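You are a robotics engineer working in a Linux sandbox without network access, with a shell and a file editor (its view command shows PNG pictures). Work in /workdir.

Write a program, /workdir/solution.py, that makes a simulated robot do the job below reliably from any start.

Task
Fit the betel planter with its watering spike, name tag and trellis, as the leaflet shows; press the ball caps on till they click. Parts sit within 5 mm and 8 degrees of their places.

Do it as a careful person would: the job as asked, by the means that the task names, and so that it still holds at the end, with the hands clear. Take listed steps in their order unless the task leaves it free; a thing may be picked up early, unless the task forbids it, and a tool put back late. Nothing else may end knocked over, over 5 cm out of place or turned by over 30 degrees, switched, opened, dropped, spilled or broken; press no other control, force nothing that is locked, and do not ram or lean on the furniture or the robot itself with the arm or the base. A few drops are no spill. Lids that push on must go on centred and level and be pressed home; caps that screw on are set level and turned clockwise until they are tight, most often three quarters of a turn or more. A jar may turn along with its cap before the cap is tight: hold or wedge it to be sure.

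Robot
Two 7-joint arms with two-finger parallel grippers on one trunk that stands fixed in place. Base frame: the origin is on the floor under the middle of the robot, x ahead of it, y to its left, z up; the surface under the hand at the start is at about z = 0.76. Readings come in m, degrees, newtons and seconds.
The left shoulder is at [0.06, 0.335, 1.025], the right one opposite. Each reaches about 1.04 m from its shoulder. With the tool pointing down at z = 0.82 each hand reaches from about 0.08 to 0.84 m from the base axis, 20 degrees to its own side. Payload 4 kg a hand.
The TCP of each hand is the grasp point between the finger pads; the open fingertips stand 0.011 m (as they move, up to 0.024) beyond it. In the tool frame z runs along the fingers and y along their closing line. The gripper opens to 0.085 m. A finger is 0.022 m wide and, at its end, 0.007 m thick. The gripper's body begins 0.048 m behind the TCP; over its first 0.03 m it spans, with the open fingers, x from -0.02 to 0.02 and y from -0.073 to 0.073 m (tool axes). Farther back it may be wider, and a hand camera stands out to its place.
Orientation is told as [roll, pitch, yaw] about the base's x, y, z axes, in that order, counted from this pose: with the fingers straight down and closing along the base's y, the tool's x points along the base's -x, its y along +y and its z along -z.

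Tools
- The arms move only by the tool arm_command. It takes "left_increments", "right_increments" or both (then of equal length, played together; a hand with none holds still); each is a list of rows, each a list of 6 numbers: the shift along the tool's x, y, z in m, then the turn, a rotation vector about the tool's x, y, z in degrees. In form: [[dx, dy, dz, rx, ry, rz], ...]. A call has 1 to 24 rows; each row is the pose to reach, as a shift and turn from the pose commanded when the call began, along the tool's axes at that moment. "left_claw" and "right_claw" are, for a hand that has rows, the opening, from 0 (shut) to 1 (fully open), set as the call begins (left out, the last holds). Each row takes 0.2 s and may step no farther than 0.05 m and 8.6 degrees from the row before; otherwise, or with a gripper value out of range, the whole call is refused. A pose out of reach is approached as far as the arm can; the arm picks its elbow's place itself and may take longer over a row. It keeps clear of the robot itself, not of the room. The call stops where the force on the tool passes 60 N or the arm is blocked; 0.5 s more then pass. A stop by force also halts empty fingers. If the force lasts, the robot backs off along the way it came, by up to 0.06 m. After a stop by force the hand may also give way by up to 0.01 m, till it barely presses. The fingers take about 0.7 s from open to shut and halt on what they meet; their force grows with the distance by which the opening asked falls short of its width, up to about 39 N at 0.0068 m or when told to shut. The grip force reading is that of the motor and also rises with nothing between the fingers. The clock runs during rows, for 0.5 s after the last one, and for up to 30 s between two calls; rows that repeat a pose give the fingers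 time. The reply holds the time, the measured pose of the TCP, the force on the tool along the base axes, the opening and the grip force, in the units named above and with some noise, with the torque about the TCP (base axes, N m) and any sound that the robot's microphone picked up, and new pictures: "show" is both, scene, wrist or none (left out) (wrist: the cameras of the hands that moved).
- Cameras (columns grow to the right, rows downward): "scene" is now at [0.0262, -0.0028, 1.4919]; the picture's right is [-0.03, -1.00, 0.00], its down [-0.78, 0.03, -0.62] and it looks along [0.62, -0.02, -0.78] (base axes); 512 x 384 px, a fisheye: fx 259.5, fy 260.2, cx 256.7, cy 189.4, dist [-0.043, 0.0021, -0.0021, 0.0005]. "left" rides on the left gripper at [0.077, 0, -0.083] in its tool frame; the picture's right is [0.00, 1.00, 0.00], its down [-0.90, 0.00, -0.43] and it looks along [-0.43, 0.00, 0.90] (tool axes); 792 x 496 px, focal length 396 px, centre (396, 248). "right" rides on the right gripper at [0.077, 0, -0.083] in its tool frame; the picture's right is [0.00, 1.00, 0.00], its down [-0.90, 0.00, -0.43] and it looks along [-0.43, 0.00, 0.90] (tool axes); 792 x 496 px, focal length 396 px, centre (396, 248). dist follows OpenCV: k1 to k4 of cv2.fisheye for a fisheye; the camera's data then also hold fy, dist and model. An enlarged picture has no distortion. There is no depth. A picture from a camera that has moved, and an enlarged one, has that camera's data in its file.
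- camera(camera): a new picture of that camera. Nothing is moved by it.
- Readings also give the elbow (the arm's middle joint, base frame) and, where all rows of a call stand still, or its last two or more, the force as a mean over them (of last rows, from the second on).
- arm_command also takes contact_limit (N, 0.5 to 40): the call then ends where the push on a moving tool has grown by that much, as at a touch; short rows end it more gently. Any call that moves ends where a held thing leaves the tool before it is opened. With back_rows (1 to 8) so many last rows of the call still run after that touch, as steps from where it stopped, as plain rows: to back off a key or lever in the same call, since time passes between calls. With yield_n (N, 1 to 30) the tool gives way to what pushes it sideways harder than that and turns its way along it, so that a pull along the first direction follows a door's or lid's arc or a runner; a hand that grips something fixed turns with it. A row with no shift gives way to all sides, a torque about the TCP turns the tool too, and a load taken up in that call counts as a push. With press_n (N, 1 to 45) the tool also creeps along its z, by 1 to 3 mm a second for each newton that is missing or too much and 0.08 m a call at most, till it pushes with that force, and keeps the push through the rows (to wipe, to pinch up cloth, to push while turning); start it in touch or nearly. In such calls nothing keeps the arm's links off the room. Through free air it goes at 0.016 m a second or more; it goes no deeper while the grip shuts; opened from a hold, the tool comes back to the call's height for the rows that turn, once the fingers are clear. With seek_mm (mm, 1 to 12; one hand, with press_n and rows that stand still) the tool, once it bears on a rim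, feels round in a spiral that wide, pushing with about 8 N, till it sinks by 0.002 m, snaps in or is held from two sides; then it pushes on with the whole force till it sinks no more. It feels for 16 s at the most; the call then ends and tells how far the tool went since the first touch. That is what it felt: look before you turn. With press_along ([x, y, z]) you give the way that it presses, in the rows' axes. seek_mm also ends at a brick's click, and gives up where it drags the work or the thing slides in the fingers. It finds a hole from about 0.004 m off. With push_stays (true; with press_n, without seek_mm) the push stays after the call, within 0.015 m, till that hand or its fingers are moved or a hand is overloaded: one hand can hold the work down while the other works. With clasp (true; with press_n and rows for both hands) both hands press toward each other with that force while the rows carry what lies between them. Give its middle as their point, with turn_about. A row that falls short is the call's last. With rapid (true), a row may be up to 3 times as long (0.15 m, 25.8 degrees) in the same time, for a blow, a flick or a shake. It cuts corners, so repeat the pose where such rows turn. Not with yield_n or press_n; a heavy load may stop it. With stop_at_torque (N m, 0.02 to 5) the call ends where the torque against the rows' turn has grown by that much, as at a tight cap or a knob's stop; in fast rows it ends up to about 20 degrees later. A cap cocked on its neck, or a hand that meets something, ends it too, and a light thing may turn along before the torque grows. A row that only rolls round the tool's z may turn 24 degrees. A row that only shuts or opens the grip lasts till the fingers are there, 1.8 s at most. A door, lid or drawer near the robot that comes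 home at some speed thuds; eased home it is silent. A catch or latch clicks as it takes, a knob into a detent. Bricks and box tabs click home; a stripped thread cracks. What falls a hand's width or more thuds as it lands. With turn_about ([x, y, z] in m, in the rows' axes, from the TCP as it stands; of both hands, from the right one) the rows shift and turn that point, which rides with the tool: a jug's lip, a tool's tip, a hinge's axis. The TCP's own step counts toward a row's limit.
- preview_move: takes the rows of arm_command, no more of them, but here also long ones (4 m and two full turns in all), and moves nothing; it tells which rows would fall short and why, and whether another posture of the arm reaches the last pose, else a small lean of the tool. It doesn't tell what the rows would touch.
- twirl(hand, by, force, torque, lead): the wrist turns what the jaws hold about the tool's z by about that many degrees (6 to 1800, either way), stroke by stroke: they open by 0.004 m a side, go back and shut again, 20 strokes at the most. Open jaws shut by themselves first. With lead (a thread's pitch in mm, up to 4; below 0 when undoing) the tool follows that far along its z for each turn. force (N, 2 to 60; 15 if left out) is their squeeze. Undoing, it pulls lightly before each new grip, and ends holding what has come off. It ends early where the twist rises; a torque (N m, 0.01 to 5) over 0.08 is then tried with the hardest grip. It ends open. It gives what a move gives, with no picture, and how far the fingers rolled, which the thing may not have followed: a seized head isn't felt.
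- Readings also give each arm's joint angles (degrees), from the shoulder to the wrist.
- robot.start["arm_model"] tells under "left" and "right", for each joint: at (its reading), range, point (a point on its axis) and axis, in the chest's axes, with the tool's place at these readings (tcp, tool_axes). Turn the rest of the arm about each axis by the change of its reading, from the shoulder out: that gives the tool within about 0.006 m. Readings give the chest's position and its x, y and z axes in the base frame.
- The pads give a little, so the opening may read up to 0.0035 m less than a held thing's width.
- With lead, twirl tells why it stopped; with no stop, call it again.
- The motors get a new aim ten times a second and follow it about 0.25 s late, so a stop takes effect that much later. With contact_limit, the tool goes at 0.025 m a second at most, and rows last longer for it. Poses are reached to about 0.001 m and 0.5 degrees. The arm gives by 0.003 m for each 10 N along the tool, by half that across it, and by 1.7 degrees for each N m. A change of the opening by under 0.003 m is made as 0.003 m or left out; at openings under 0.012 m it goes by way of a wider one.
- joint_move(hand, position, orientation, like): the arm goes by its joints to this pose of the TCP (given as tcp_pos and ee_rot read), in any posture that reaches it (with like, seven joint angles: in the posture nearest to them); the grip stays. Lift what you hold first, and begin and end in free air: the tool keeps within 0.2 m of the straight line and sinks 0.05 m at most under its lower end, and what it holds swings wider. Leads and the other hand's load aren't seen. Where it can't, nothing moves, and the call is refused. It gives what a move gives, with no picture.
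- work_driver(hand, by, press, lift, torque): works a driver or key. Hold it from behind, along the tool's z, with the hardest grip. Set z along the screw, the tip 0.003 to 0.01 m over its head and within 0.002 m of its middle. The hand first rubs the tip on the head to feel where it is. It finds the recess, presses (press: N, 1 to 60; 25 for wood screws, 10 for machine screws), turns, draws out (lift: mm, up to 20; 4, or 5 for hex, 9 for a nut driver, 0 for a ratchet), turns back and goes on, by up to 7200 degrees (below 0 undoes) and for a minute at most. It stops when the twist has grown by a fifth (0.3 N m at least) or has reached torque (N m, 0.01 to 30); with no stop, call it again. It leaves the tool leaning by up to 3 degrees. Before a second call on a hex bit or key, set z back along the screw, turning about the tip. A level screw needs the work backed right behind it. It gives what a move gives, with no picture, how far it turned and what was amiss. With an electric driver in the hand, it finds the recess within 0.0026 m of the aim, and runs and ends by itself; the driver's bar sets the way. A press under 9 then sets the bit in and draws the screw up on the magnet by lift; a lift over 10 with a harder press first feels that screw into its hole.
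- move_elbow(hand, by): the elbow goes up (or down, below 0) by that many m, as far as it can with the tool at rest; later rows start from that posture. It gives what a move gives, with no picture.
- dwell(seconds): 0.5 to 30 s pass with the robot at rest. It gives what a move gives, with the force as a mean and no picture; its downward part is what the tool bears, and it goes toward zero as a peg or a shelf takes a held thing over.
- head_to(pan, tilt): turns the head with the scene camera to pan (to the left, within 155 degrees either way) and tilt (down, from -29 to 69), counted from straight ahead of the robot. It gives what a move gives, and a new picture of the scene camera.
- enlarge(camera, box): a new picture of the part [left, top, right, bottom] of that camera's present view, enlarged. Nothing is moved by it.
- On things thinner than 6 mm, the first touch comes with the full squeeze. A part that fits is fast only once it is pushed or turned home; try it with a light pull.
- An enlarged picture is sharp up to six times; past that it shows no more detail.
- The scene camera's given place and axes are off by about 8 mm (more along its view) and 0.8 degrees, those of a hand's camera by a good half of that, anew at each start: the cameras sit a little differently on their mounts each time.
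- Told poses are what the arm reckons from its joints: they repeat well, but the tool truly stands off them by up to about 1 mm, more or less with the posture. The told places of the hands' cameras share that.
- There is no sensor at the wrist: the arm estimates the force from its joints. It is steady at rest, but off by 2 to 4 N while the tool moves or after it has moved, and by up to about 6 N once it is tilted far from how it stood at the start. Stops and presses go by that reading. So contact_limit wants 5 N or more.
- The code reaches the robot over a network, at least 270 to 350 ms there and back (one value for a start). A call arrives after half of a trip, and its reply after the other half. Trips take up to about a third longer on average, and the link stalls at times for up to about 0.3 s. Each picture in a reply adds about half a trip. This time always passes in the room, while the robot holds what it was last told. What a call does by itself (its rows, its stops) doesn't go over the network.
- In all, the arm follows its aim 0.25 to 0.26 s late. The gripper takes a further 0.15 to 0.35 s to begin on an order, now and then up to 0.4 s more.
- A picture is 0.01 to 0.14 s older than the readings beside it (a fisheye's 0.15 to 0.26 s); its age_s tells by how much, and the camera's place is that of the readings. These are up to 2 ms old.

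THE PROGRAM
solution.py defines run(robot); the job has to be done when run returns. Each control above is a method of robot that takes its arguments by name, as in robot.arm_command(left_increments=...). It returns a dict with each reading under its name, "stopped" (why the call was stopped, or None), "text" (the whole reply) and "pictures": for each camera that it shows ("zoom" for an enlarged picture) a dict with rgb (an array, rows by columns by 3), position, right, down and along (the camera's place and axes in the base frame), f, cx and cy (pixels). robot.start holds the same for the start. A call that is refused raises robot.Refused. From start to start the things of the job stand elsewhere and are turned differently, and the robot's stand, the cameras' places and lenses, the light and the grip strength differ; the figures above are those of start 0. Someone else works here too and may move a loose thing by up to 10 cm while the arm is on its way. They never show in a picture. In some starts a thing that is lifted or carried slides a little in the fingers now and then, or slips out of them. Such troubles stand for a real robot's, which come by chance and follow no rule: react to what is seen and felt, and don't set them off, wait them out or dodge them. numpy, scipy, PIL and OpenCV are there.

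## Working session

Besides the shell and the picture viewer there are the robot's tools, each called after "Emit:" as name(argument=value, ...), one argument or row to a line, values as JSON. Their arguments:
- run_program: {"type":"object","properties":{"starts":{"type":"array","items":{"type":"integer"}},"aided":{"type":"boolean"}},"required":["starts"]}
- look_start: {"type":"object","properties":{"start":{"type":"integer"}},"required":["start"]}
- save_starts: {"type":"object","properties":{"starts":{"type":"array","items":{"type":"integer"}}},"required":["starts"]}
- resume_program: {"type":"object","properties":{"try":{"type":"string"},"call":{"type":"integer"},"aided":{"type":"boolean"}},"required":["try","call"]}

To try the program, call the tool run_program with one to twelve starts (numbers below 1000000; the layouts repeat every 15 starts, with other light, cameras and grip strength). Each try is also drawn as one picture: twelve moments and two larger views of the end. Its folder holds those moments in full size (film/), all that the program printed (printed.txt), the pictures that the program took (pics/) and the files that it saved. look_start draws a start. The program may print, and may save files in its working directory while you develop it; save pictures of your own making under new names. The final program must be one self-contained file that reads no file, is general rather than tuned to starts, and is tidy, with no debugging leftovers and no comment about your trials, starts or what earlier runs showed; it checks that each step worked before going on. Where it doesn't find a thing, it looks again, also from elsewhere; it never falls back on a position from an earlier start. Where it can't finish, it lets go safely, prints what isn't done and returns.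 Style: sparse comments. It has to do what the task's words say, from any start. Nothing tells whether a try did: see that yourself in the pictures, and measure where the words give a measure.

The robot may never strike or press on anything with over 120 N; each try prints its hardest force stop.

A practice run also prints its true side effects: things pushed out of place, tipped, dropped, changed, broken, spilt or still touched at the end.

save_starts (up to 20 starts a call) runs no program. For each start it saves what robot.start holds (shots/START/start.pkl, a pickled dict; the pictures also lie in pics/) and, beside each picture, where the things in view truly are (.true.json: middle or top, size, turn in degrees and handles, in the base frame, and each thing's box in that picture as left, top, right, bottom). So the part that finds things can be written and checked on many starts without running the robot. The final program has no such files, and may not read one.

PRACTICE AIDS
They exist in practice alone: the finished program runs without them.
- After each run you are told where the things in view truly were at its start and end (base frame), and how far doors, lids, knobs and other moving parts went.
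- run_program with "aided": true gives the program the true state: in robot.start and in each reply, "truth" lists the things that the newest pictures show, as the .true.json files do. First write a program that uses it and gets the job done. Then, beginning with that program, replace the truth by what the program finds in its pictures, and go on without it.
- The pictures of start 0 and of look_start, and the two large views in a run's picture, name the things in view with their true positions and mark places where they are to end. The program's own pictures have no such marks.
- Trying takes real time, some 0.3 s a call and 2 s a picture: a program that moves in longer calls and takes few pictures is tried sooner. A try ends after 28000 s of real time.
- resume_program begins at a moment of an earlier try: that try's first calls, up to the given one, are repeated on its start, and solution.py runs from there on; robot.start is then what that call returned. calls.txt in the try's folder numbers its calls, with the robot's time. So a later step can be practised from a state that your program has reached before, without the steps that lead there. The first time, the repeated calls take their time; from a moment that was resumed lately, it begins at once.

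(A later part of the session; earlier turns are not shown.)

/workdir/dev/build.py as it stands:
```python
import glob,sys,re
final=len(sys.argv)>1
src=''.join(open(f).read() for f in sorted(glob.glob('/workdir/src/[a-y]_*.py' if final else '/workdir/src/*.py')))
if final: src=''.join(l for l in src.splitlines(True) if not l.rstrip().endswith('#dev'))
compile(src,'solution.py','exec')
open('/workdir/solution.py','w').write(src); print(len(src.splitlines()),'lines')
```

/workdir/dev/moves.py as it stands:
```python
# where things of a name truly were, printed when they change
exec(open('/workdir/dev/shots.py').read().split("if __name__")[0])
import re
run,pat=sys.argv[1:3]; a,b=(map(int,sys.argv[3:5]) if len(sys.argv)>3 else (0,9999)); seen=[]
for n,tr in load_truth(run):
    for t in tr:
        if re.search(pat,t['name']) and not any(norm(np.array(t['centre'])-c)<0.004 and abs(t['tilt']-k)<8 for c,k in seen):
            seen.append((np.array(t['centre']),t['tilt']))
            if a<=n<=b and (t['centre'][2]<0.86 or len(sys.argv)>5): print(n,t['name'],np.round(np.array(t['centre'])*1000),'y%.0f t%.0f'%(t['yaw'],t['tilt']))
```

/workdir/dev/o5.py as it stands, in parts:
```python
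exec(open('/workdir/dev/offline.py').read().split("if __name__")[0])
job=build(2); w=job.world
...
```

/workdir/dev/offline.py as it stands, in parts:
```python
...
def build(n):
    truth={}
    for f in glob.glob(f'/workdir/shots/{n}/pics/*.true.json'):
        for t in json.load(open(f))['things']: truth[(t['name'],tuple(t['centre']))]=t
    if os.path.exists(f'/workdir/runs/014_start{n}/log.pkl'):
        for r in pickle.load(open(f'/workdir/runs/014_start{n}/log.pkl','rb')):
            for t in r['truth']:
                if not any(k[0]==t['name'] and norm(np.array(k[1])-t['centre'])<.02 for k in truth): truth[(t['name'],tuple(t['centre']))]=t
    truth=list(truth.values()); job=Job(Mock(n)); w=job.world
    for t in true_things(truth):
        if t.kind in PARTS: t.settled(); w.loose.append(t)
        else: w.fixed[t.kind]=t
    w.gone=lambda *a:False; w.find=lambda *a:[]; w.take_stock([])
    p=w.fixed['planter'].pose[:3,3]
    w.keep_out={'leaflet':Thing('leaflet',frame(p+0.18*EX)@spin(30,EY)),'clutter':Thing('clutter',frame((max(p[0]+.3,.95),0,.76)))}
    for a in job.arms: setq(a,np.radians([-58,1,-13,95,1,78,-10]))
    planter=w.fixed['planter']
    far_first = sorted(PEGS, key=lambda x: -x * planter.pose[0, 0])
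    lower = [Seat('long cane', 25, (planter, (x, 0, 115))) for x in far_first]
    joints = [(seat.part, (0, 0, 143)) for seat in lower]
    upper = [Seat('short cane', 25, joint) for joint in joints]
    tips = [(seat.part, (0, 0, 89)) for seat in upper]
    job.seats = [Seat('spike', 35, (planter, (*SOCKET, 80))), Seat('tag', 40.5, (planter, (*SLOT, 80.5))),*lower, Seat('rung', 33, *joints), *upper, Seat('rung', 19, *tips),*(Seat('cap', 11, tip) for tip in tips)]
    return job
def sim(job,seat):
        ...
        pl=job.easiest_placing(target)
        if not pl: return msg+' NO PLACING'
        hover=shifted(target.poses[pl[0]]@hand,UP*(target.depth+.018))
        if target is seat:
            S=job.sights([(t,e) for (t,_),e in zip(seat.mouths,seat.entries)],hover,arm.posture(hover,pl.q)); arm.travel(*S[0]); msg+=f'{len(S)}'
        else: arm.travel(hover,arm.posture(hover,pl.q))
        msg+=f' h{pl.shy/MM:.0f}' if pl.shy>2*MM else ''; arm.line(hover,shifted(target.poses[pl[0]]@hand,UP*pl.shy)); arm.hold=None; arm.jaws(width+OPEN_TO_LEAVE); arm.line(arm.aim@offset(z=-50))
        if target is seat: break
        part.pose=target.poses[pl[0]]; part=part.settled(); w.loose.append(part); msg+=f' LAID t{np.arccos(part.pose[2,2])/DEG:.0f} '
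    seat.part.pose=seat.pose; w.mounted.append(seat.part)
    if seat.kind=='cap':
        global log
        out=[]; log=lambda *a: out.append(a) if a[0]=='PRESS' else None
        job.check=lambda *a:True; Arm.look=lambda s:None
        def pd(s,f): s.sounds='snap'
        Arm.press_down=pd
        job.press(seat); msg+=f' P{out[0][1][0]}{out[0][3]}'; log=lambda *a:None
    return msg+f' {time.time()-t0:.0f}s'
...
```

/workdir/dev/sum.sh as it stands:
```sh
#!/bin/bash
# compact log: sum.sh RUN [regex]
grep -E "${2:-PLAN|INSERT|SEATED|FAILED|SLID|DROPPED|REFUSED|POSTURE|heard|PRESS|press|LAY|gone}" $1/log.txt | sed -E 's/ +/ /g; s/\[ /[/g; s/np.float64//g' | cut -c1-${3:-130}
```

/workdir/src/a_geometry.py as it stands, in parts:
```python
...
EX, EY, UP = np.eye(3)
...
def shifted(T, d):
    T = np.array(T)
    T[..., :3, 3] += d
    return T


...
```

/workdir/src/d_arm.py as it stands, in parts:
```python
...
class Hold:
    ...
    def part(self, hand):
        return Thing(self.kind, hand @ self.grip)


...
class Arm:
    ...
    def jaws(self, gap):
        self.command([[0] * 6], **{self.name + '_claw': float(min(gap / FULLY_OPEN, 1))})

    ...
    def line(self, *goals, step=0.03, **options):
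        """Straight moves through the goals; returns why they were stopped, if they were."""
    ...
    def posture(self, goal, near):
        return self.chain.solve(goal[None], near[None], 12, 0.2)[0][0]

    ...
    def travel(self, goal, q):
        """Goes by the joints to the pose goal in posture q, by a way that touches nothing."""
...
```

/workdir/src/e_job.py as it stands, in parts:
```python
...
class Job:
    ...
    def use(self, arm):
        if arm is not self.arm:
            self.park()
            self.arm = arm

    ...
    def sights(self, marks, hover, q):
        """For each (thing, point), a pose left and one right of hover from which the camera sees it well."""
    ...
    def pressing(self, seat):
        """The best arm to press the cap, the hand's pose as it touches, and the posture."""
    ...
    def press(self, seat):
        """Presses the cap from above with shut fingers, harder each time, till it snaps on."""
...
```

```bash
cd /workdir && sed -i 's/part=part.settled(); w.loose/part=min(part.settled(),key=lambda c:norm(c.pose[2,:3]-part.pose[2,:3])); w.loose/; s/if t.kind in PARTS: t.settled(); w.loose/if t.kind in PARTS: w.loose/' dev/offline.py && python - <<'E'
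s=open('/workdir/dev/offline.py').read()
s=s.replace("""        job.check=lambda *a:True; Arm.look=lambda s:None
        def pd(s,f): s.sounds='snap'
        Arm.press_down=pd
        job.press(seat); msg+=f' P{out[0][1][0]}{out[0][3]}'; log=lambda *a:None""","""        a,touch,q=job.pressing(seat); job.use(a); a.jaws(0); hover=shifted(touch,.04*UP); S=job.sights([(seat.part,seat.part.centre)],hover,a.posture(hover,q)); a.travel(*S[0]); a.line(hover)
        msg+=f' P{out[0][1][0]}{len(S)}'; log=lambda *a:None""")
open('/workdir/dev/offline.py','w').write(s)
E
(OMP_NUM_THREADS=1 timeout 570 python dev/offline.py 0 1 2 3 4 5 6 > /tmp/o1.txt 2>&1 &) ; OMP_NUM_THREADS=1 timeout 570 python dev/offline.py 7 8 9 10 11 12 13 14 > /tmp/o2.txt 2>&1; cat /tmp/o1.txt /tmp/o2.txt
```

```text
0 [ 0.61 -0.05] -61 spike:r c0.9 t10 s22 2s | tag:r c1.8 t10 s22 4s | long :l c1.2 t20 s22 1s | long :l c0.6 t0 s22 1s | rung:r c1.8 t10 s22 1s | short:l c2.0 t-30 s22 2s | short:l c0.8 t10 s22 1s | rung:r c4.6 t50 s22 3s | cap:l c4.9 t-70 s22 Pr2 10s | cap:l c4.5 t70 s22 Pl2 4s
1 [0.65 0.05] 134 spike:r c3.0 t10 s22 h14 11s | tag:l c5.6 t50 s22 5s | long :l c1.0 t20 s22 1s | long :l c0.6 t0 s22 1s | rung:l c4.3 t20 s24 2s | short:l c1.8 t-30 s22 1s | short:l c0.8 t10 s22 1s | rung:l c3.8 t20 s24 2s | cap:l c4.4 t60 s22 Pl2 8s | cap:l c6.2 t140 s2 LAID t96 l c4.3 t90 s22 Pl2 13s
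2 [0.71 0.14] -68 spike:r c4.2 t50 s22 10s | tag:rW c6.1 t20 s22 4s | long :l c0.9 t20 s22 1s | long :l c0.6 t10 s22 1s | rung:l c3.8 t30 s24 2s | short:l c1.7 t20 s22 1s | short:l c0.6 t10 s22 1s | rung:l c2.7 t30 s24 1s | cap:l c5.1 t100 s22 Pl2 5s | cap:NO PLAN
3 [0.76 0.03] -17 spike:r c1.4 t30 s22 3s | tag:rW c7.2 t40 s22 4s | long :l c2.2 t-40 s22 2s | long :l c1.2 t10 s22 1s | rung:r c4.1 t40 s24 3s | short:l c2.5 t-50 s22 2s | short:l c1.2 t20 s22 1s | rung:r c3.9 t50 s24 4s | cap:l c4.4 t60 s22 Pl2 7s | cap:l c4.7 t90 s22 Pl2 5s
4 [0.63 0.06] -150 spike:r c2.1 t40 s22 4s | tag:r c1.9 t20 s22 4s | long :l c0.7 t10 s22 1s | long :l c0.6 t10 s22 2s | rung:r c2.5 t20 s24 2s | short:l c1.0 t20 s22 1s | short:l c0.6 t10 s22 1s | rung:r c2.6 t20 s24 2s | cap:l c4.2 t-50 s22 Pl2 4s | cap:l c4.8 t-70 s22 Pl2 7s
5 [0.71 0.11] 34 spike:r c1.7 t30 s22 3s | tag:r c6.3 t30 s22 h26 11s | long :l c1.0 t20 s22 1s | long :l c0.6 t10 s22 5s | rung:r c2.8 t30 s24 2s | short:l c1.9 t-30 s22 1s | short:l c1.1 t10 s22 1s | rung:r c3.0 t40 s24 2s | cap:l c4.6 t70 s22 Pl2 6s | cap:l c4.9 t90 s22 Pl2 7s
6 [0.66 0.16] -16 spike:l c0.8 t10 s22 2s | tag:rW c6.4 t30 s22 8s | long :l c1.2 t10 s22 1s | long :l c0.6 t10 s22 1s | rung:l c3.0 t20 s24 2s | short:l c1.1 t20 s22 1s | short:l c0.8 t0 s22 1s | rung:l c2.8 t10 s24 1s | cap:l c4.4 t-50 s22 Pl2 5s | cap:l c4.6 t60 s22 Pl2 6s
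7 [0.6  0.06] -139 spike:r c1.4 t20 s22 4s | tag:r c2.0 t40 s22 4s | long :l c0.6 t10 s22 2s | long :l c0.6 t0 s22 4s | rung:r c2.0 t10 s24 1s | short:l c0.8 t10 s22 1s | short:l c0.7 t10 s22 1s | rung:r c2.3 t20 s24 3s | cap:l c4.9 t80 s22 Pl2 6s | cap:l c3.2 t40 s22 Pl2 5s
8 [0.59 0.  ] -35 spike:r c0.6 t10 s22 2s | tag:r c1.9 t10 s22 3s | long :l c1.0 t20 s22 1s | long :l c0.6 t0 s22 2s | rung:r c1.8 t10 s24 2s | short:l c1.3 t20 s22 1s | short:l c0.9 t0 s22 1s | rung:r c2.4 t30 s24 2s | cap:l c4.2 t-50 s22 Pl2 3s | cap:l c4.5 t70 s22 Pl2 5s
9 [0.71 0.05] 0 spike:r c1.2 t20 s22 2s | tag:r c5.5 t-20 s22 h26 9s | long :l c1.8 t-30 s22 1s | long :l c0.6 t10 s22 1s | rung:r c2.7 t30 s24 3s | short:l c2.2 t-40 s22 1s | short:l c0.9 t10 s22 1s | rung:r c2.9 t40 s24 2s | cap:l c4.8 t100 s22 Pl2 4s | cap:l c4.3 t-40 s22 Pl2 5s
10 [0.65 0.  ] 39 spike:r c1.6 t0 s21 3s | tag:r c4.7 t20 s22 h26 11s | long :l c1.0 t20 s22 2s | long :l c0.7 t10 s22 6s | rung:r c2.5 t20 s24 4s | short:l c1.4 t20 s22 1s | short:l c1.2 t20 s22 2s | rung:r c2.4 t20 s24 2s | cap:l c4.1 t-50 s22 Pl2 4s | cap:l c3.9 t-40 s22 Pr2 4s
11 [0.67 0.14] 127 spike:l c2.2 t10 s22 h14 6s | tag:l c3.6 t40 s22 2s | long :l c0.9 t20 s22 1s | long :l c0.5 t0 s22 1s | rung:l c2.5 t10 s24 1s | short:l c1.3 t20 s22 1s | short:l c0.7 t10 s22 1s | rung:l c2.9 t20 s24 2s | cap:l c4.9 t80 s22 Pl2 8s | cap:l c5.0 t-100 s22 Pl2 7s
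12 [0.66 0.08] 18 spike:r c3.3 t70 s22 7s | tag:r c5.0 t20 s22 h26 11s | long :l c1.0 t20 s22 1s | long :l c0.6 t0 s22 2s | rung:r c2.7 t20 s24 2s | short:l c1.4 t20 s22 1s | short:l c0.7 t10 s22 1s | rung:r c2.6 t30 s24 2s | cap:l c4.7 t90 s22 Pl2 4s | cap:l c4.7 t90 s22 Pl2 6s
13 [0.65 0.16] -20 spike:r c1.0 t20 s22 2s | tag:rW c6.6 t30 s22 11s | long :l c1.0 t10 s22 1s | long :NO PLAN | rung:l c3.3 t20 s24 2s | short:l c1.0 t20 s22 1s | short:l c0.8 t0 s22 1s | rung:l c2.9 t10 s24 2s | cap:l c2.8 t-40 s22 Pl2 3s | cap:l c8.7 t-110 s22 Pl2 5s
14 [0.66 0.15] -93 spike:r c1.4 t30 s22 2s | tag:r c1.8 t40 s22 3s | long :l c0.8 t0 s22 1s | long :l c0.6 t10 s22 2s | rung:r c2.8 t40 s24 2s | short:l c0.7 t10 s22 1s | short:l c1.0 t10 s22 1s | rung:r c2.5 t50 s24 2s | cap:l c5.5 t100 s22 Pl2 6s | cap:l c5.0 t60 s22 Pl2 7s
```

```bash
cd /workdir; python dev/build.py && python -c "import solution"
```

```text
1616 lines
```

Emit:
run_program(
  starts=[22,27,30,31,32,33,35,37,39,40,41,43],
  aided=true,
)

```text
start 22: the program ran to its end; ended at 686 s after 349 calls; force stops 0; side effects: none; picture: runs/024_start22/film.png
truly, at the start (base frame, m): betel planter middle [0.6, 0.056, 0.854], turned -139.0 degrees; long cane middle [0.662, 0.479, 0.839], turned -96.0 degrees; rung middle [0.486, -0.249, 0.782], turned -93.0 degrees; short cane middle [0.573, 0.489, 0.812], turned -96.0 degrees; long cane middle [0.653, 0.395, 0.839], turned -96.0 degrees; rung middle [0.546, -0.252, 0.782], turned -93.0 degrees; short cane middle [0.563, 0.405, 0.812], turned -96.0 degrees; watering spike middle [0.661, -0.208, 0.802], turned -112.0 degrees; name tag middle [0.618, -0.316, 0.807], turned -93.0 degrees; ball cap middle [0.552, 0.359, 0.78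], turned 39.0 degrees; ball cap middle [0.439, 0.441, 0.771], turned 66.0 degrees; cane board middle [0.593, 0.402, 0.775], turned -96.0 degrees; rung board middle [0.556, -0.252, 0.782], turned -93.0 degrees
truly, at the end (base frame, m): betel planter middle [0.6, 0.056, 0.854], turned -139.0 degrees; long cane middle [0.544, 0.007, 0.921], turned -115.0 degrees; rung middle [0.6, 0.056, 1.042], turned -139.0 degrees; short cane middle [0.544, 0.007, 1.012], turned -175.0 degrees; long cane middle [0.657, 0.105, 0.921], turned -146.0 degrees; rung middle [0.6, 0.056, 0.964], turned -139.0 degrees; short cane middle [0.658, 0.105, 1.012], turned -85.0 degrees; watering spike middle [0.608, 0.102, 0.839], turned -62.0 degrees; name tag middle [0.552, 0.059, 0.839], turned -138.0 degrees; ball cap middle [0.657, 0.105, 1.062], turned 125.0 degrees; ball cap middle [0.544, 0.007, 1.062], turned -57.0 degrees
DONE 675.5

start 27: the program ran to its end; ended at 810 s after 398 calls; force stops 0; side effects: none; picture: runs/024_start27/film.png
truly, at the start (base frame, m): betel planter middle [0.659, 0.08, 0.854], turned 18.0 degrees; long cane middle [0.628, 0.455, 0.839], turned -94.0 degrees; rung middle [0.485, -0.215, 0.782], turned -91.0 degrees; short cane middle [0.538, 0.461, 0.812], turned -94.0 degrees; long cane middle [0.622, 0.37, 0.839], turned -94.0 degrees; rung middle [0.545, -0.216, 0.782], turned -91.0 degrees; short cane middle [0.533, 0.376, 0.812], turned -94.0 degrees; watering spike middle [0.697, -0.295, 0.774], turned -69.0 degrees; name tag middle [0.619, -0.277, 0.807], turned -91.0 degrees; ball cap middle [0.577, 0.35, 0.78], turned -13.0 degrees; ball cap middle [0.658, 0.3, 0.78], turned -9.0 degrees; rung board middle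 [0.555, -0.216, 0.782], turned -91.0 degrees; cane board middle [0.562, 0.374, 0.775], turned -94.0 degrees
truly, at the end (base frame, m): betel planter middle [0.659, 0.08, 0.854], turned 18.0 degrees; long cane middle [0.587, 0.056, 0.921], turned -151.0 degrees; rung middle [0.659, 0.079, 1.042], turned -162.0 degrees; short cane middle [0.587, 0.056, 1.012], turned -165.0 degrees; long cane middle [0.73, 0.103, 0.921], turned -106.0 degrees; rung middle [0.659, 0.079, 0.964], turned 18.0 degrees; short cane middle [0.73, 0.103, 1.012], turned -71.0 degrees; watering spike middle [0.634, 0.04, 0.839], turned 9.0 degrees; name tag middle [0.702, 0.058, 0.839], turned -162.0 degrees; ball cap middle [0.587, 0.056, 1.062], turned 100.0 degrees; ball cap middle [0.73, 0.103, 1.062], turned 116.0 degrees
DONE 799.8

start 30: the program ran to its end; ended at 822 s after 412 calls; force stops 0; side effects: none; picture: runs/024_start30/film.png
truly, at the start (base frame, m): betel planter middle [0.612, -0.053, 0.854], turned -61.0 degrees; long cane middle [0.615, 0.346, 0.839], turned -91.0 degrees; rung middle [0.525, -0.373, 0.782], turned -86.0 degrees; short cane middle [0.525, 0.348, 0.812], turned -91.0 degrees; long cane middle [0.613, 0.261, 0.839], turned -91.0 degrees; rung middle [0.585, -0.369, 0.782], turned -86.0 degrees; short cane middle [0.523, 0.263, 0.812], turned -91.0 degrees; watering spike middle [0.45, -0.431, 0.794], turned 64.0 degrees; name tag middle [0.664, -0.423, 0.807], turned -86.0 degrees; ball cap middle [0.567, 0.162, 0.78], turned 145.0 degrees; ball cap middle [0.479, 0.41, 0.78], turned -30.0 degrees; cane board middle [0.553, 0.263, 0.775], turned -91.0 degrees; rung board middle [0.595, -0.368, 0.782], turned -86.0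 degrees
truly, at the end (base frame, m): betel planter middle [0.612, -0.053, 0.854], turned -61.0 degrees; long cane middle [0.576, 0.012, 0.921], turned -151.0 degrees; rung middle [0.613, -0.053, 1.042], turned -60.0 degrees; short cane middle [0.576, 0.012, 1.012], turned -166.0 degrees; long cane middle [0.649, -0.118, 0.921], turned -152.0 degrees; rung middle [0.613, -0.053, 0.964], turned -61.0 degrees; short cane middle [0.649, -0.118, 1.012], turned -77.0 degrees; watering spike middle [0.568, -0.036, 0.839], turned 63.0 degrees; name tag middle [0.599, -0.099, 0.839], turned -61.0 degrees; ball cap middle [0.649, -0.118, 1.062], turned -134.0 degrees; ball cap middle [0.576, 0.012, 1.062], turned 112.0 degrees
DONE 812.3

start 31: the program ran to its end; ended at 811 s after 417 calls; force stops 0; side effects: none; picture: runs/024_start31/film.png
truly, at the start (base frame, m): betel planter middle [0.651, 0.049, 0.854], turned 134.0 degrees; long cane middle [0.63, 0.435, 0.839], turned -90.0 degrees; rung middle [0.487, -0.271, 0.782], turned -88.0 degrees; short cane middle [0.54, 0.435, 0.812], turned -90.0 degrees; long cane middle [0.63, 0.35, 0.839], turned -90.0 degrees; rung middle [0.547, -0.268, 0.782], turned -88.0 degrees; short cane middle [0.54, 0.35, 0.812], turned -90.0 degrees; watering spike middle [0.685, -0.31, 0.794], turned 21.0 degrees; name tag middle [0.625, -0.325, 0.807], turned -88.0 degrees; ball cap middle [0.633, 0.499, 0.78], turned -157.0 degrees; rung board middle [0.557, -0.268, 0.782], turned -88.0 degrees
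truly, at the end (base frame, m): betel planter middle [0.651, 0.049, 0.854], turned 134.0 degrees; long cane middle [0.598, 0.103, 0.922], turned -151.0 degrees; rung middle [0.651, 0.049, 1.042], turned -46.0 degrees; short cane middle [0.598, 0.104, 1.013], turned -91.0 degrees; long cane middle [0.703, -0.005, 0.922], turned -137.0 degrees; rung middle [0.651, 0.048, 0.964], turned -46.0 degrees; short cane middle [0.704, -0.005, 1.013], turned 163.0 degrees; watering spike middle [0.698, 0.044, 0.839], turned 18.0 degrees; name tag middle [0.651, 0.097, 0.839], turned -46.0 degrees; ball cap middle [0.598, 0.104, 1.062], turned -153.0 degrees; ball cap middle [0.704, -0.005, 1.062], turned -178.0 degrees
DONE 796.1

start 32: the program ran to its end; ended at 651 s after 337 calls; force stops 0; side effects: none; picture: runs/024_start32/film.png
truly, at the start (base frame, m): betel planter middle [0.707, 0.144, 0.854], turned -68.0 degrees; long cane middle [0.735, 0.538, 0.839], turned -91.0 degrees; rung middle [0.611, -0.179, 0.782], turned -85.0 degrees; short cane middle [0.645, 0.54, 0.812], turned -91.0 degrees; long cane middle [0.733, 0.453, 0.839], turned -91.0 degrees; rung middle [0.671, -0.174, 0.782], turned -85.0 degrees; short cane middle [0.643, 0.455, 0.812], turned -91.0 degrees; watering spike middle [0.816, -0.09, 0.774], turned -76.0 degrees; name tag middle [0.751, -0.228, 0.807], turned -85.0 degrees; ball cap middle [0.625, 0.586, 0.78], turned 93.0 degrees; ball cap middle [0.846, 0.31, 0.772], turned -139.0 degrees; cane board middle [0.673, 0.455, 0.775], turned -91.0 degrees
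truly, at the end (base frame, m): betel planter middle [0.707, 0.144, 0.854], turned -68.0 degrees; long cane middle [0.679, 0.213, 0.921], turned -143.0 degrees; rung middle [0.708, 0.143, 1.042], turned -68.0 degrees; short cane middle [0.679, 0.213, 1.012], turned -143.0 degrees; long cane middle [0.736, 0.074, 0.921], turned -144.0 degrees; rung middle [0.707, 0.143, 0.964], turned -68.0 degrees; short cane middle [0.736, 0.074, 1.012], turned -83.0 degrees; watering spike middle [0.666, 0.166, 0.839], turned -125.0 degrees; name tag middle [0.689, 0.099, 0.839], turned -68.0 degrees; ball cap middle [0.679, 0.213, 1.062], turned -121.0 degrees; ball cap middle [0.736, 0.074, 1.062], turned 140.0 degrees
DONE 640.6

start 33: the program ran to its end; ended at 702 s after 372 calls; force stops 0; side effects: none; picture: runs/024_start33/film.png
truly, at the start (base frame, m): betel planter middle [0.764, 0.032, 0.854], turned -17.0 degrees; long cane middle [0.721, 0.428, 0.839], turned -82.0 degrees; rung middle [0.62, -0.247, 0.782], turned -90.0 degrees; short cane middle [0.632, 0.416, 0.812], turned -82.0 degrees; long cane middle [0.733, 0.344, 0.839], turned -82.0 degrees; rung middle [0.68, -0.247, 0.782], turned -90.0 degrees; short cane middle [0.644, 0.332, 0.812], turned -82.0 degrees; watering spike middle [0.551, -0.198, 0.794], turned -85.0 degrees; name tag middle [0.755, -0.307, 0.807], turned -90.0 degrees; ball cap middle [0.713, 0.241, 0.78], turned -160.0 degrees; ball cap middle [0.609, 0.251, 0.78], turned -48.0 degrees; rung board middle [0.69, -0.247, 0.782], turned -90.0 degrees
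truly, at the end (base frame, m): betel planter middle [0.764, 0.032, 0.854], turned -17.0 degrees; long cane middle [0.692, 0.054, 0.921], turned -83.0 degrees; rung middle [0.764, 0.032, 1.042], turned 163.0 degrees; short cane middle [0.693, 0.054, 1.012], turned -146.0 degrees; long cane middle [0.836, 0.01, 0.921], turned -127.0 degrees; rung middle [0.765, 0.032, 0.964], turned 163.0 degrees; short cane middle [0.836, 0.01, 1.012], turned -130.0 degrees; watering spike middle [0.721, 0.013, 0.839], turned -114.0 degrees; name tag middle [0.786, -0.011, 0.839], turned -17.0 degrees; ball cap middle [0.836, 0.01, 1.062], turned 139.0 degrees; ball cap middle [0.693, 0.054, 1.062], turned 94.0 degrees
DONE 691.2

start 35: the program ran to its end; ended at 590 s after 248 calls; force stops 0; side effects: none; picture: runs/024_start35/film.png
truly, at the start (base frame, m): betel planter middle [0.707, 0.107, 0.854], turned 34.0 degrees; long cane middle [0.662, 0.517, 0.839], turned -89.0 degrees; rung middle [0.548, -0.192, 0.782], turned -87.0 degrees; short cane middle [0.572, 0.515, 0.812], turned -89.0 degrees; long cane middle [0.664, 0.432, 0.839], turned -89.0 degrees; rung middle [0.608, -0.189, 0.782], turned -87.0 degrees; short cane middle [0.574, 0.43, 0.812], turned -89.0 degrees; watering spike middle [0.687, -0.092, 0.802], turned -156.0 degrees; name tag middle [0.686, -0.246, 0.807], turned -87.0 degrees; ball cap middle [0.609, 0.341, 0.78], turned -161.0 degrees; ball cap middle [0.621, 0.291, 0.78], turned -103.0 degrees; rung board middle [0.618, -0.189, 0.782], turned -87.0 degrees; cane board middle [0.604, 0.431, 0.775], turned -89.0 degrees
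truly, at the end (base frame, m): betel planter middle [0.707, 0.107, 0.854], turned 34.0 degrees; long cane middle [0.771, 0.214, 0.769], turned 68.0 degrees; rung middle [0.548, -0.192, 0.782], turned -87.0 degrees; short cane middle [0.572, 0.515, 0.812], turned -89.0 degrees; long cane middle [0.769, 0.149, 0.921], turned -99.0 degrees; rung middle [0.608, -0.189, 0.782], turned -87.0 degrees; short cane middle [0.574, 0.43, 0.812], turned -89.0 degrees; watering spike middle [0.694, 0.062, 0.839], turned -152.0 degrees; name tag middle [0.755, 0.098, 0.839], turned -146.0 degrees; ball cap middle [0.609, 0.343, 0.78], turned 144.0 degrees; ball cap middle [0.622, 0.29, 0.78], turned -51.0 degrees
Not finished: the long cane cannot be reached. Not fitted: long cane, rung, short cane, short cane, rung, cap, cap.

start 37: the program ran to its end; ended at 733 s after 377 calls; force stops 0; side effects: none; picture: runs/024_start37/film.png
truly, at the start (base frame, m): betel planter middle [0.6, 0.056, 0.854], turned -139.0 degrees; long cane middle [0.662, 0.479, 0.839], turned -96.0 degrees; rung middle [0.486, -0.249, 0.782], turned -93.0 degrees; short cane middle [0.573, 0.489, 0.812], turned -96.0 degrees; long cane middle [0.653, 0.395, 0.839], turned -96.0 degrees; rung middle [0.546, -0.252, 0.782], turned -93.0 degrees; short cane middle [0.563, 0.405, 0.812], turned -96.0 degrees; watering spike middle [0.661, -0.208, 0.802], turned -112.0 degrees; name tag middle [0.618, -0.316, 0.807], turned -93.0 degrees; ball cap middle [0.552, 0.359, 0.78], turned 39.0 degrees; ball cap middle [0.439, 0.441, 0.771], turned 66.0 degrees; rung board middle [0.556, -0.252, 0.782], turned -93.0 degrees
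truly, at the end (base frame, m): betel planter middle [0.6, 0.056, 0.854], turned -139.0 degrees; long cane middle [0.544, 0.007, 0.922], turned 163.0 degrees; rung middle [0.601, 0.055, 1.042], turned -139.0 degrees; short cane middle [0.544, 0.007, 1.013], turned -174.0 degrees; long cane middle [0.657, 0.105, 0.921], turned -139.0 degrees; rung middle [0.602, 0.056, 0.964], turned -139.0 degrees; short cane middle [0.657, 0.105, 1.012], turned -124.0 degrees; watering spike middle [0.609, 0.102, 0.839], turned -62.0 degrees; name tag middle [0.553, 0.059, 0.839], turned -139.0 degrees; ball cap middle [0.657, 0.105, 1.062], turned 109.0 degrees; ball cap middle [0.545, 0.007, 1.062], turned -56.0 degrees
DONE 722.9

start 39: the program ran to its end; ended at 776 s after 391 calls; force stops 0; side effects: none; picture: runs/024_start39/film.png
truly, at the start (base frame, m): betel planter middle [0.706, 0.054, 0.854], turned 0.0 degrees; long cane middle [0.676, 0.382, 0.839], turned -89.0 degrees; rung middle [0.56, -0.26, 0.782], turned -78.0 degrees; short cane middle [0.586, 0.381, 0.812], turned -89.0 degrees; long cane middle [0.677, 0.297, 0.839], turned -89.0 degrees; rung middle [0.618, -0.247, 0.782], turned -78.0 degrees; short cane middle [0.587, 0.296, 0.812], turned -89.0 degrees; watering spike middle [0.689, -0.371, 0.802], turned 7.0 degrees; name tag middle [0.704, -0.29, 0.807], turned -78.0 degrees; ball cap middle [0.755, 0.492, 0.771], turned 120.0 degrees; ball cap middle [0.72, 0.347, 0.78], turned -59.0 degrees; rung board middle [0.628, -0.245, 0.782], turned -78.0 degrees
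truly, at the end (base frame, m): betel planter middle [0.706, 0.054, 0.854], turned 0.0 degrees; long cane middle [0.631, 0.054, 0.921], turned -105.0 degrees; rung middle [0.706, 0.054, 1.042], turned 0.0 degrees; short cane middle [0.631, 0.054, 1.012], turned -151.0 degrees; long cane middle [0.781, 0.053, 0.921], turned -120.0 degrees; rung middle [0.707, 0.054, 0.964], turned -1.0 degrees; short cane middle [0.781, 0.054, 1.012], turned -61.0 degrees; watering spike middle [0.67, 0.024, 0.839], turned 21.0 degrees; name tag middle [0.739, 0.019, 0.839], turned 0.0 degrees; ball cap middle [0.631, 0.054, 1.062], turned -72.0 degrees; ball cap middle [0.781, 0.054, 1.062], turned 86.0 degrees
DONE 765.9

start 40: the program ran to its end; ended at 768 s after 375 calls; force stops 0; side effects: none; picture: runs/024_start40/film.png
truly, at the start (base frame, m): betel planter middle [0.653, 0.004, 0.854], turned 39.0 degrees; long cane middle [0.618, 0.43, 0.839], turned -89.0 degrees; rung middle [0.521, -0.349, 0.782], turned -93.0 degrees; short cane middle [0.528, 0.429, 0.812], turned -89.0 degrees; long cane middle [0.619, 0.345, 0.839], turned -89.0 degrees; rung middle [0.581, -0.351, 0.782], turned -93.0 degrees; short cane middle [0.529, 0.344, 0.812], turned -89.0 degrees; watering spike middle [0.689, -0.415, 0.802], turned -93.0 degrees; name tag middle [0.653, -0.415, 0.807], turned -93.0 degrees; ball cap middle [0.483, 0.446, 0.78], turned -97.0 degrees; ball cap middle [0.567, 0.215, 0.78], turned 108.0 degrees; cane board middle [0.559, 0.344, 0.775], turned -89.0 degrees; rung board middle [0.591, -0.352, 0.782], turned -93.0 degrees
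truly, at the end (base frame, m): betel planter middle [0.653, 0.004, 0.854], turned 39.0 degrees; long cane middle [0.595, -0.044, 0.921], turned -170.0 degrees; rung middle [0.654, 0.003, 1.042], turned -140.0 degrees; short cane middle [0.596, -0.044, 1.012], turned -155.0 degrees; long cane middle [0.711, 0.051, 0.921], turned -110.0 degrees; rung middle [0.654, 0.004, 0.964], turned -140.0 degrees; short cane middle [0.712, 0.051, 1.012], turned -66.0 degrees; watering spike middle [0.645, -0.042, 0.839], turned -113.0 degrees; ball cap middle [0.596, -0.044, 1.062], turned 95.0 degrees; ball cap middle [0.712, 0.051, 1.062], turned 167.0 degrees
DONE 758.5

start 41: the program ran to its end; ended at 637 s after 341 calls; force stops 0; side effects: none; picture: runs/024_start41/film.png
truly, at the start (base frame, m): betel planter middle [0.672, 0.143, 0.854], turned 127.0 degrees; long cane middle [0.631, 0.533, 0.839], turned -89.0 degrees; rung middle [0.516, -0.147, 0.782], turned -89.0 degrees; short cane middle [0.541, 0.532, 0.812], turned -89.0 degrees; long cane middle [0.632, 0.448, 0.839], turned -89.0 degrees; rung middle [0.576, -0.146, 0.782], turned -89.0 degrees; short cane middle [0.542, 0.447, 0.812], turned -89.0 degrees; watering spike middle [0.682, -0.031, 0.802], turned 58.0 degrees; name tag middle [0.652, -0.204, 0.807], turned -89.0 degrees; ball cap middle [0.491, 0.38, 0.78], turned 168.0 degrees; ball cap middle [0.6, 0.392, 0.78], turned -103.0 degrees
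truly, at the end (base frame, m): betel planter middle [0.672, 0.143, 0.854], turned 128.0 degrees; long cane middle [0.626, 0.202, 0.922], turned -142.0 degrees; rung middle [0.672, 0.143, 1.042], turned -52.0 degrees; short cane middle [0.627, 0.202, 1.013], turned -142.0 degrees; long cane middle [0.718, 0.084, 0.922], turned -99.0 degrees; rung middle [0.673, 0.143, 0.964], turned -52.0 degrees; short cane middle [0.718, 0.084, 1.013], turned -82.0 degrees; watering spike middle [0.717, 0.133, 0.839], turned 111.0 degrees; name tag middle [0.679, 0.19, 0.839], turned -53.0 degrees; ball cap middle [0.627, 0.202, 1.062], turned -112.0 degrees; ball cap middle [0.718, 0.084, 1.062], turned 87.0 degrees
DONE 626.4

start 43: the program ran to its end; ended at 705 s after 354 calls; force stops 0; side effects: none; picture: runs/024_start43/film.png
truly, at the start (base frame, m): betel planter middle [0.654, 0.158, 0.854], turned -20.0 degrees; long cane middle [0.69, 0.55, 0.839], turned -83.0 degrees; rung middle [0.536, -0.174, 0.782], turned -88.0 degrees; short cane middle [0.6, 0.54, 0.812], turned -83.0 degrees; long cane middle [0.7, 0.466, 0.839], turned -83.0 degrees; rung middle [0.596, -0.171, 0.782], turned -88.0 degrees; short cane middle [0.611, 0.455, 0.812], turned -83.0 degrees; watering spike middle [0.707, -0.144, 0.802], turned -22.0 degrees; name tag middle [0.673, -0.228, 0.807], turned -88.0 degrees; ball cap middle [0.492, 0.526, 0.775], turned -176.0 degrees; ball cap middle [0.58, 0.332, 0.78], turned 106.0 degrees; cane board middle [0.64, 0.459, 0.775], turned -83.0 degrees; rung board middle [0.606, -0.171, 0.782], turned -88.0 degrees
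truly, at the end (base frame, m): betel planter middle [0.654, 0.158, 0.854], turned -20.0 degrees; long cane middle [0.584, 0.184, 0.921], turned -118.0 degrees; rung middle [0.655, 0.158, 1.042], turned -20.0 degrees; short cane middle [0.584, 0.184, 1.012], turned -132.0 degrees; long cane middle [0.725, 0.133, 0.921], turned -132.0 degrees; rung middle [0.654, 0.158, 0.964], turned -19.0 degrees; short cane middle [0.725, 0.133, 1.012], turned -88.0 degrees; watering spike middle [0.611, 0.143, 0.839], turned -11.0 degrees; name tag middle [0.675, 0.115, 0.839], turned -19.0 degrees; ball cap middle [0.584, 0.184, 1.062], turned -163.0 degrees; ball cap middle [0.725, 0.133, 1.062], turned 168.0 degrees
DONE 694.0
```

```bash
cd /workdir; grep -E "FAILED|DROPPED|SLID|heard|INSERT|SEATED|PLAN|LAY|find|gone" runs/024_start35/log.txt | cut -c1-150 | tail -n +16 | head -40; python dev/slips.py runs/024_start35; python dev/moves.py runs/024_start35 "long cane" 125 150 | cut -c1-120 | head -20; for s in 22 27 30 31 32 33 37 39 40 41 43; do echo == $s; dev/sum.sh runs/024_start$s "FAILED|DROPPED|LAY|gone|INSERT|REFUSED" 100 | grep -vE "\[0\.? 0\.?\] high (-?[0-9]\.|2[56]\.)" | grep -v "INSERT spike \[0 0\]"; python dev/slips.py runs/024_start$s | grep LEFT | cut -c1-150; done
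```

```text
[ 83   209s] PLAN tag 6.3 right tilt 30.0 at [-32.   0.  87.] tool [-0.02  0.5  -0.87]
[103   255s] INSERT tag [0. 0.] high 25.87 [ 0.46 -0.44]
[106   258s] SEATED tag 0.84 1.57 0.69
[106   258s] PLAN long cane 0.99 left tilt 20.0 at [ -4.   0. 111.] tool [ 0.33 -0.09 -0.94]
[130   299s] INSERT long cane [0 0] high 0.1 [-0.01 -0.15]
[133   302s] SEATED long cane 0.77 -1.21 1.31
[133   302s] PLAN long cane 0.6 left tilt 10.0 at [ -2.   0. 111.] tool [ 0.15  0.09 -0.98]
[146   329s]    heard: thud
[146   329s] FAILED the left arm was stopped: stopped (left hand): the held thing left the tool; the commanded pose is now the measured one
[146   329s] DROPPED 0.0
[156   348s] find long cane 0.81 [771.1 213.2 769.3] t90
[156   348s] FAILED the long cane cannot be reached
[164   372s] FAILED the long cane cannot be reached
[173   396s] FAILED the long cane cannot be reached
[182   418s] FAILED the long cane cannot be reached
[191   440s] FAILED the long cane cannot be reached
[200   462s] FAILED the long cane cannot be reached
[209   486s] FAILED the long cane cannot be reached
[218   508s] FAILED the long cane cannot be reached
[227   531s] FAILED the long cane cannot be reached
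[236   554s] FAILED the long cane cannot be reached
[245   577s] FAILED the long cane cannot be reached
== runs/024_start35
146 left long cane LEFT THE HAND joint_move 0.0
72 right name tag LEFT THE HAND arm_command 0.0
146 long cane [771. 213. 769.] y68 t90
== 22
[82 197s] INSERT tag [0. 0.] high 40.27 [-0.04 0.46]
[85 202s] INSERT tag [0. -0.6] high -0.63 [0.56 -1.04]
== 27
[86 220s] FAILED the tag does not sit in its place
[93 234s] REFUSED [93. 50. 49. 95. 17. 34. -65.] [99. 59. 62. 102. 12. 19. -74.]
[94 234s] REFUSED [93. 50. 49. 95. 17. 34. -65.] [99. 59. 62. 102. 12. 19. -74.]
[95 234s] REFUSED [93. 50. 49. 95. 17. 34. -65.] [97. 56. 58. 100. 14. 24. -71.]
[258 532s] FAILED the right arm was stopped: stopped (right hand): the held thing left the tool; the
[258 532s] DROPPED 0.0
258 right rung LEFT THE HAND joint_move 0.0
== 30
[99 230s] LAY DOWN [0.63 0.2 0.8 ] [0.86 -0.5 -0.1 ]
[294 584s] REFUSED [67. 63. 27. 33. 59. 93. 76.] [73. 79. 35. 27. 65. 89. 79.]
[305 597s] FAILED the cap does not sit in its place
[307 600s] REFUSED [78. 75. 34. 44. 66. 86. 66.] [100. 61. 38. 61. 63. 97. 68.]
[356 708s] FAILED the cap lies otherwise than was thought
== 31
[102 232s] LAY DOWN [0.54 -0.03 0.79] [-0.5 0.86 -0.1 ]
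[328 625s] LAY DOWN [0.58 0.27 0.8 ] [0.5 0.86 -0.1 ]
[397 760s] gone? tag 0.44
== 32
== 33
[80 183s] INSERT tag [0. 0.] high 43.42 [-0.32 0.1 ]
[83 187s] INSERT tag [0. -0.6] high 43.62 [0.58 -0.5 ]
[86 193s] INSERT tag [0. 0.6] high 2.42 [0.08 0.9 ]
[332 630s] INSERT cap [-2 0] high 7.28 [-0.67 1.85]
[335 634s] INSERT cap [2 0] high 7.18 [0.53 -1.45]
[338 638s] INSERT cap [0 2] high 6.78 [1.73 -0.25]
== 37
[83 202s] INSERT tag [0. 0.] high 39.52 [-0.11 -0.26]
[86 206s] INSERT tag [0. -0.6] high 39.62 [0.39 0.34]
[89 211s] INSERT tag [0. 0.6] high -1.68 [-0.51 0.14]
[191 388s] FAILED the left arm was stopped: stopped (left hand): the held thing left the tool; the c
[191 388s] DROPPED 0.0
191 left short cane LEFT THE HAND joint_move 0.0
== 39
[78 190s] INSERT tag [0. 0.] high 40.02 [-0.35 0.37]
[81 194s] INSERT tag [0. -0.6] high 40.52 [0.75 0.57]
[84 199s] INSERT tag [0. 0.6] high 26.72 [-0.75 -1.43]
[276 556s] REFUSED [-23. 70. -69. 49. -22. 70. 87.] [-25. 93. -86. 56. -30. 50. 115.]
[277 556s] REFUSED [-23. 70. -69. 49. -22. 70. 87.] [-25. 93. -86. 56. -30. 50. 115.]
[278 556s] REFUSED [-23. 70. -69. 49. -22. 70. 87.] [-24. 81. -78. 52. -26. 60. 101.]
[278 556s] FAILED the left arm has no free way
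[278 556s] LAY DOWN [0.66 0.19 0.8 ] [-0. -0.99 -0.1 ]
== 40
[303 620s] FAILED the cap is not where it was
== 41
[298 556s] REFUSED [55. 40. 26. 83. 65. 89. 52.] [62. 58. 30. 81. 74. 84. 48.]
== 43
[184 383s] FAILED the short cane does not sit in its place
```

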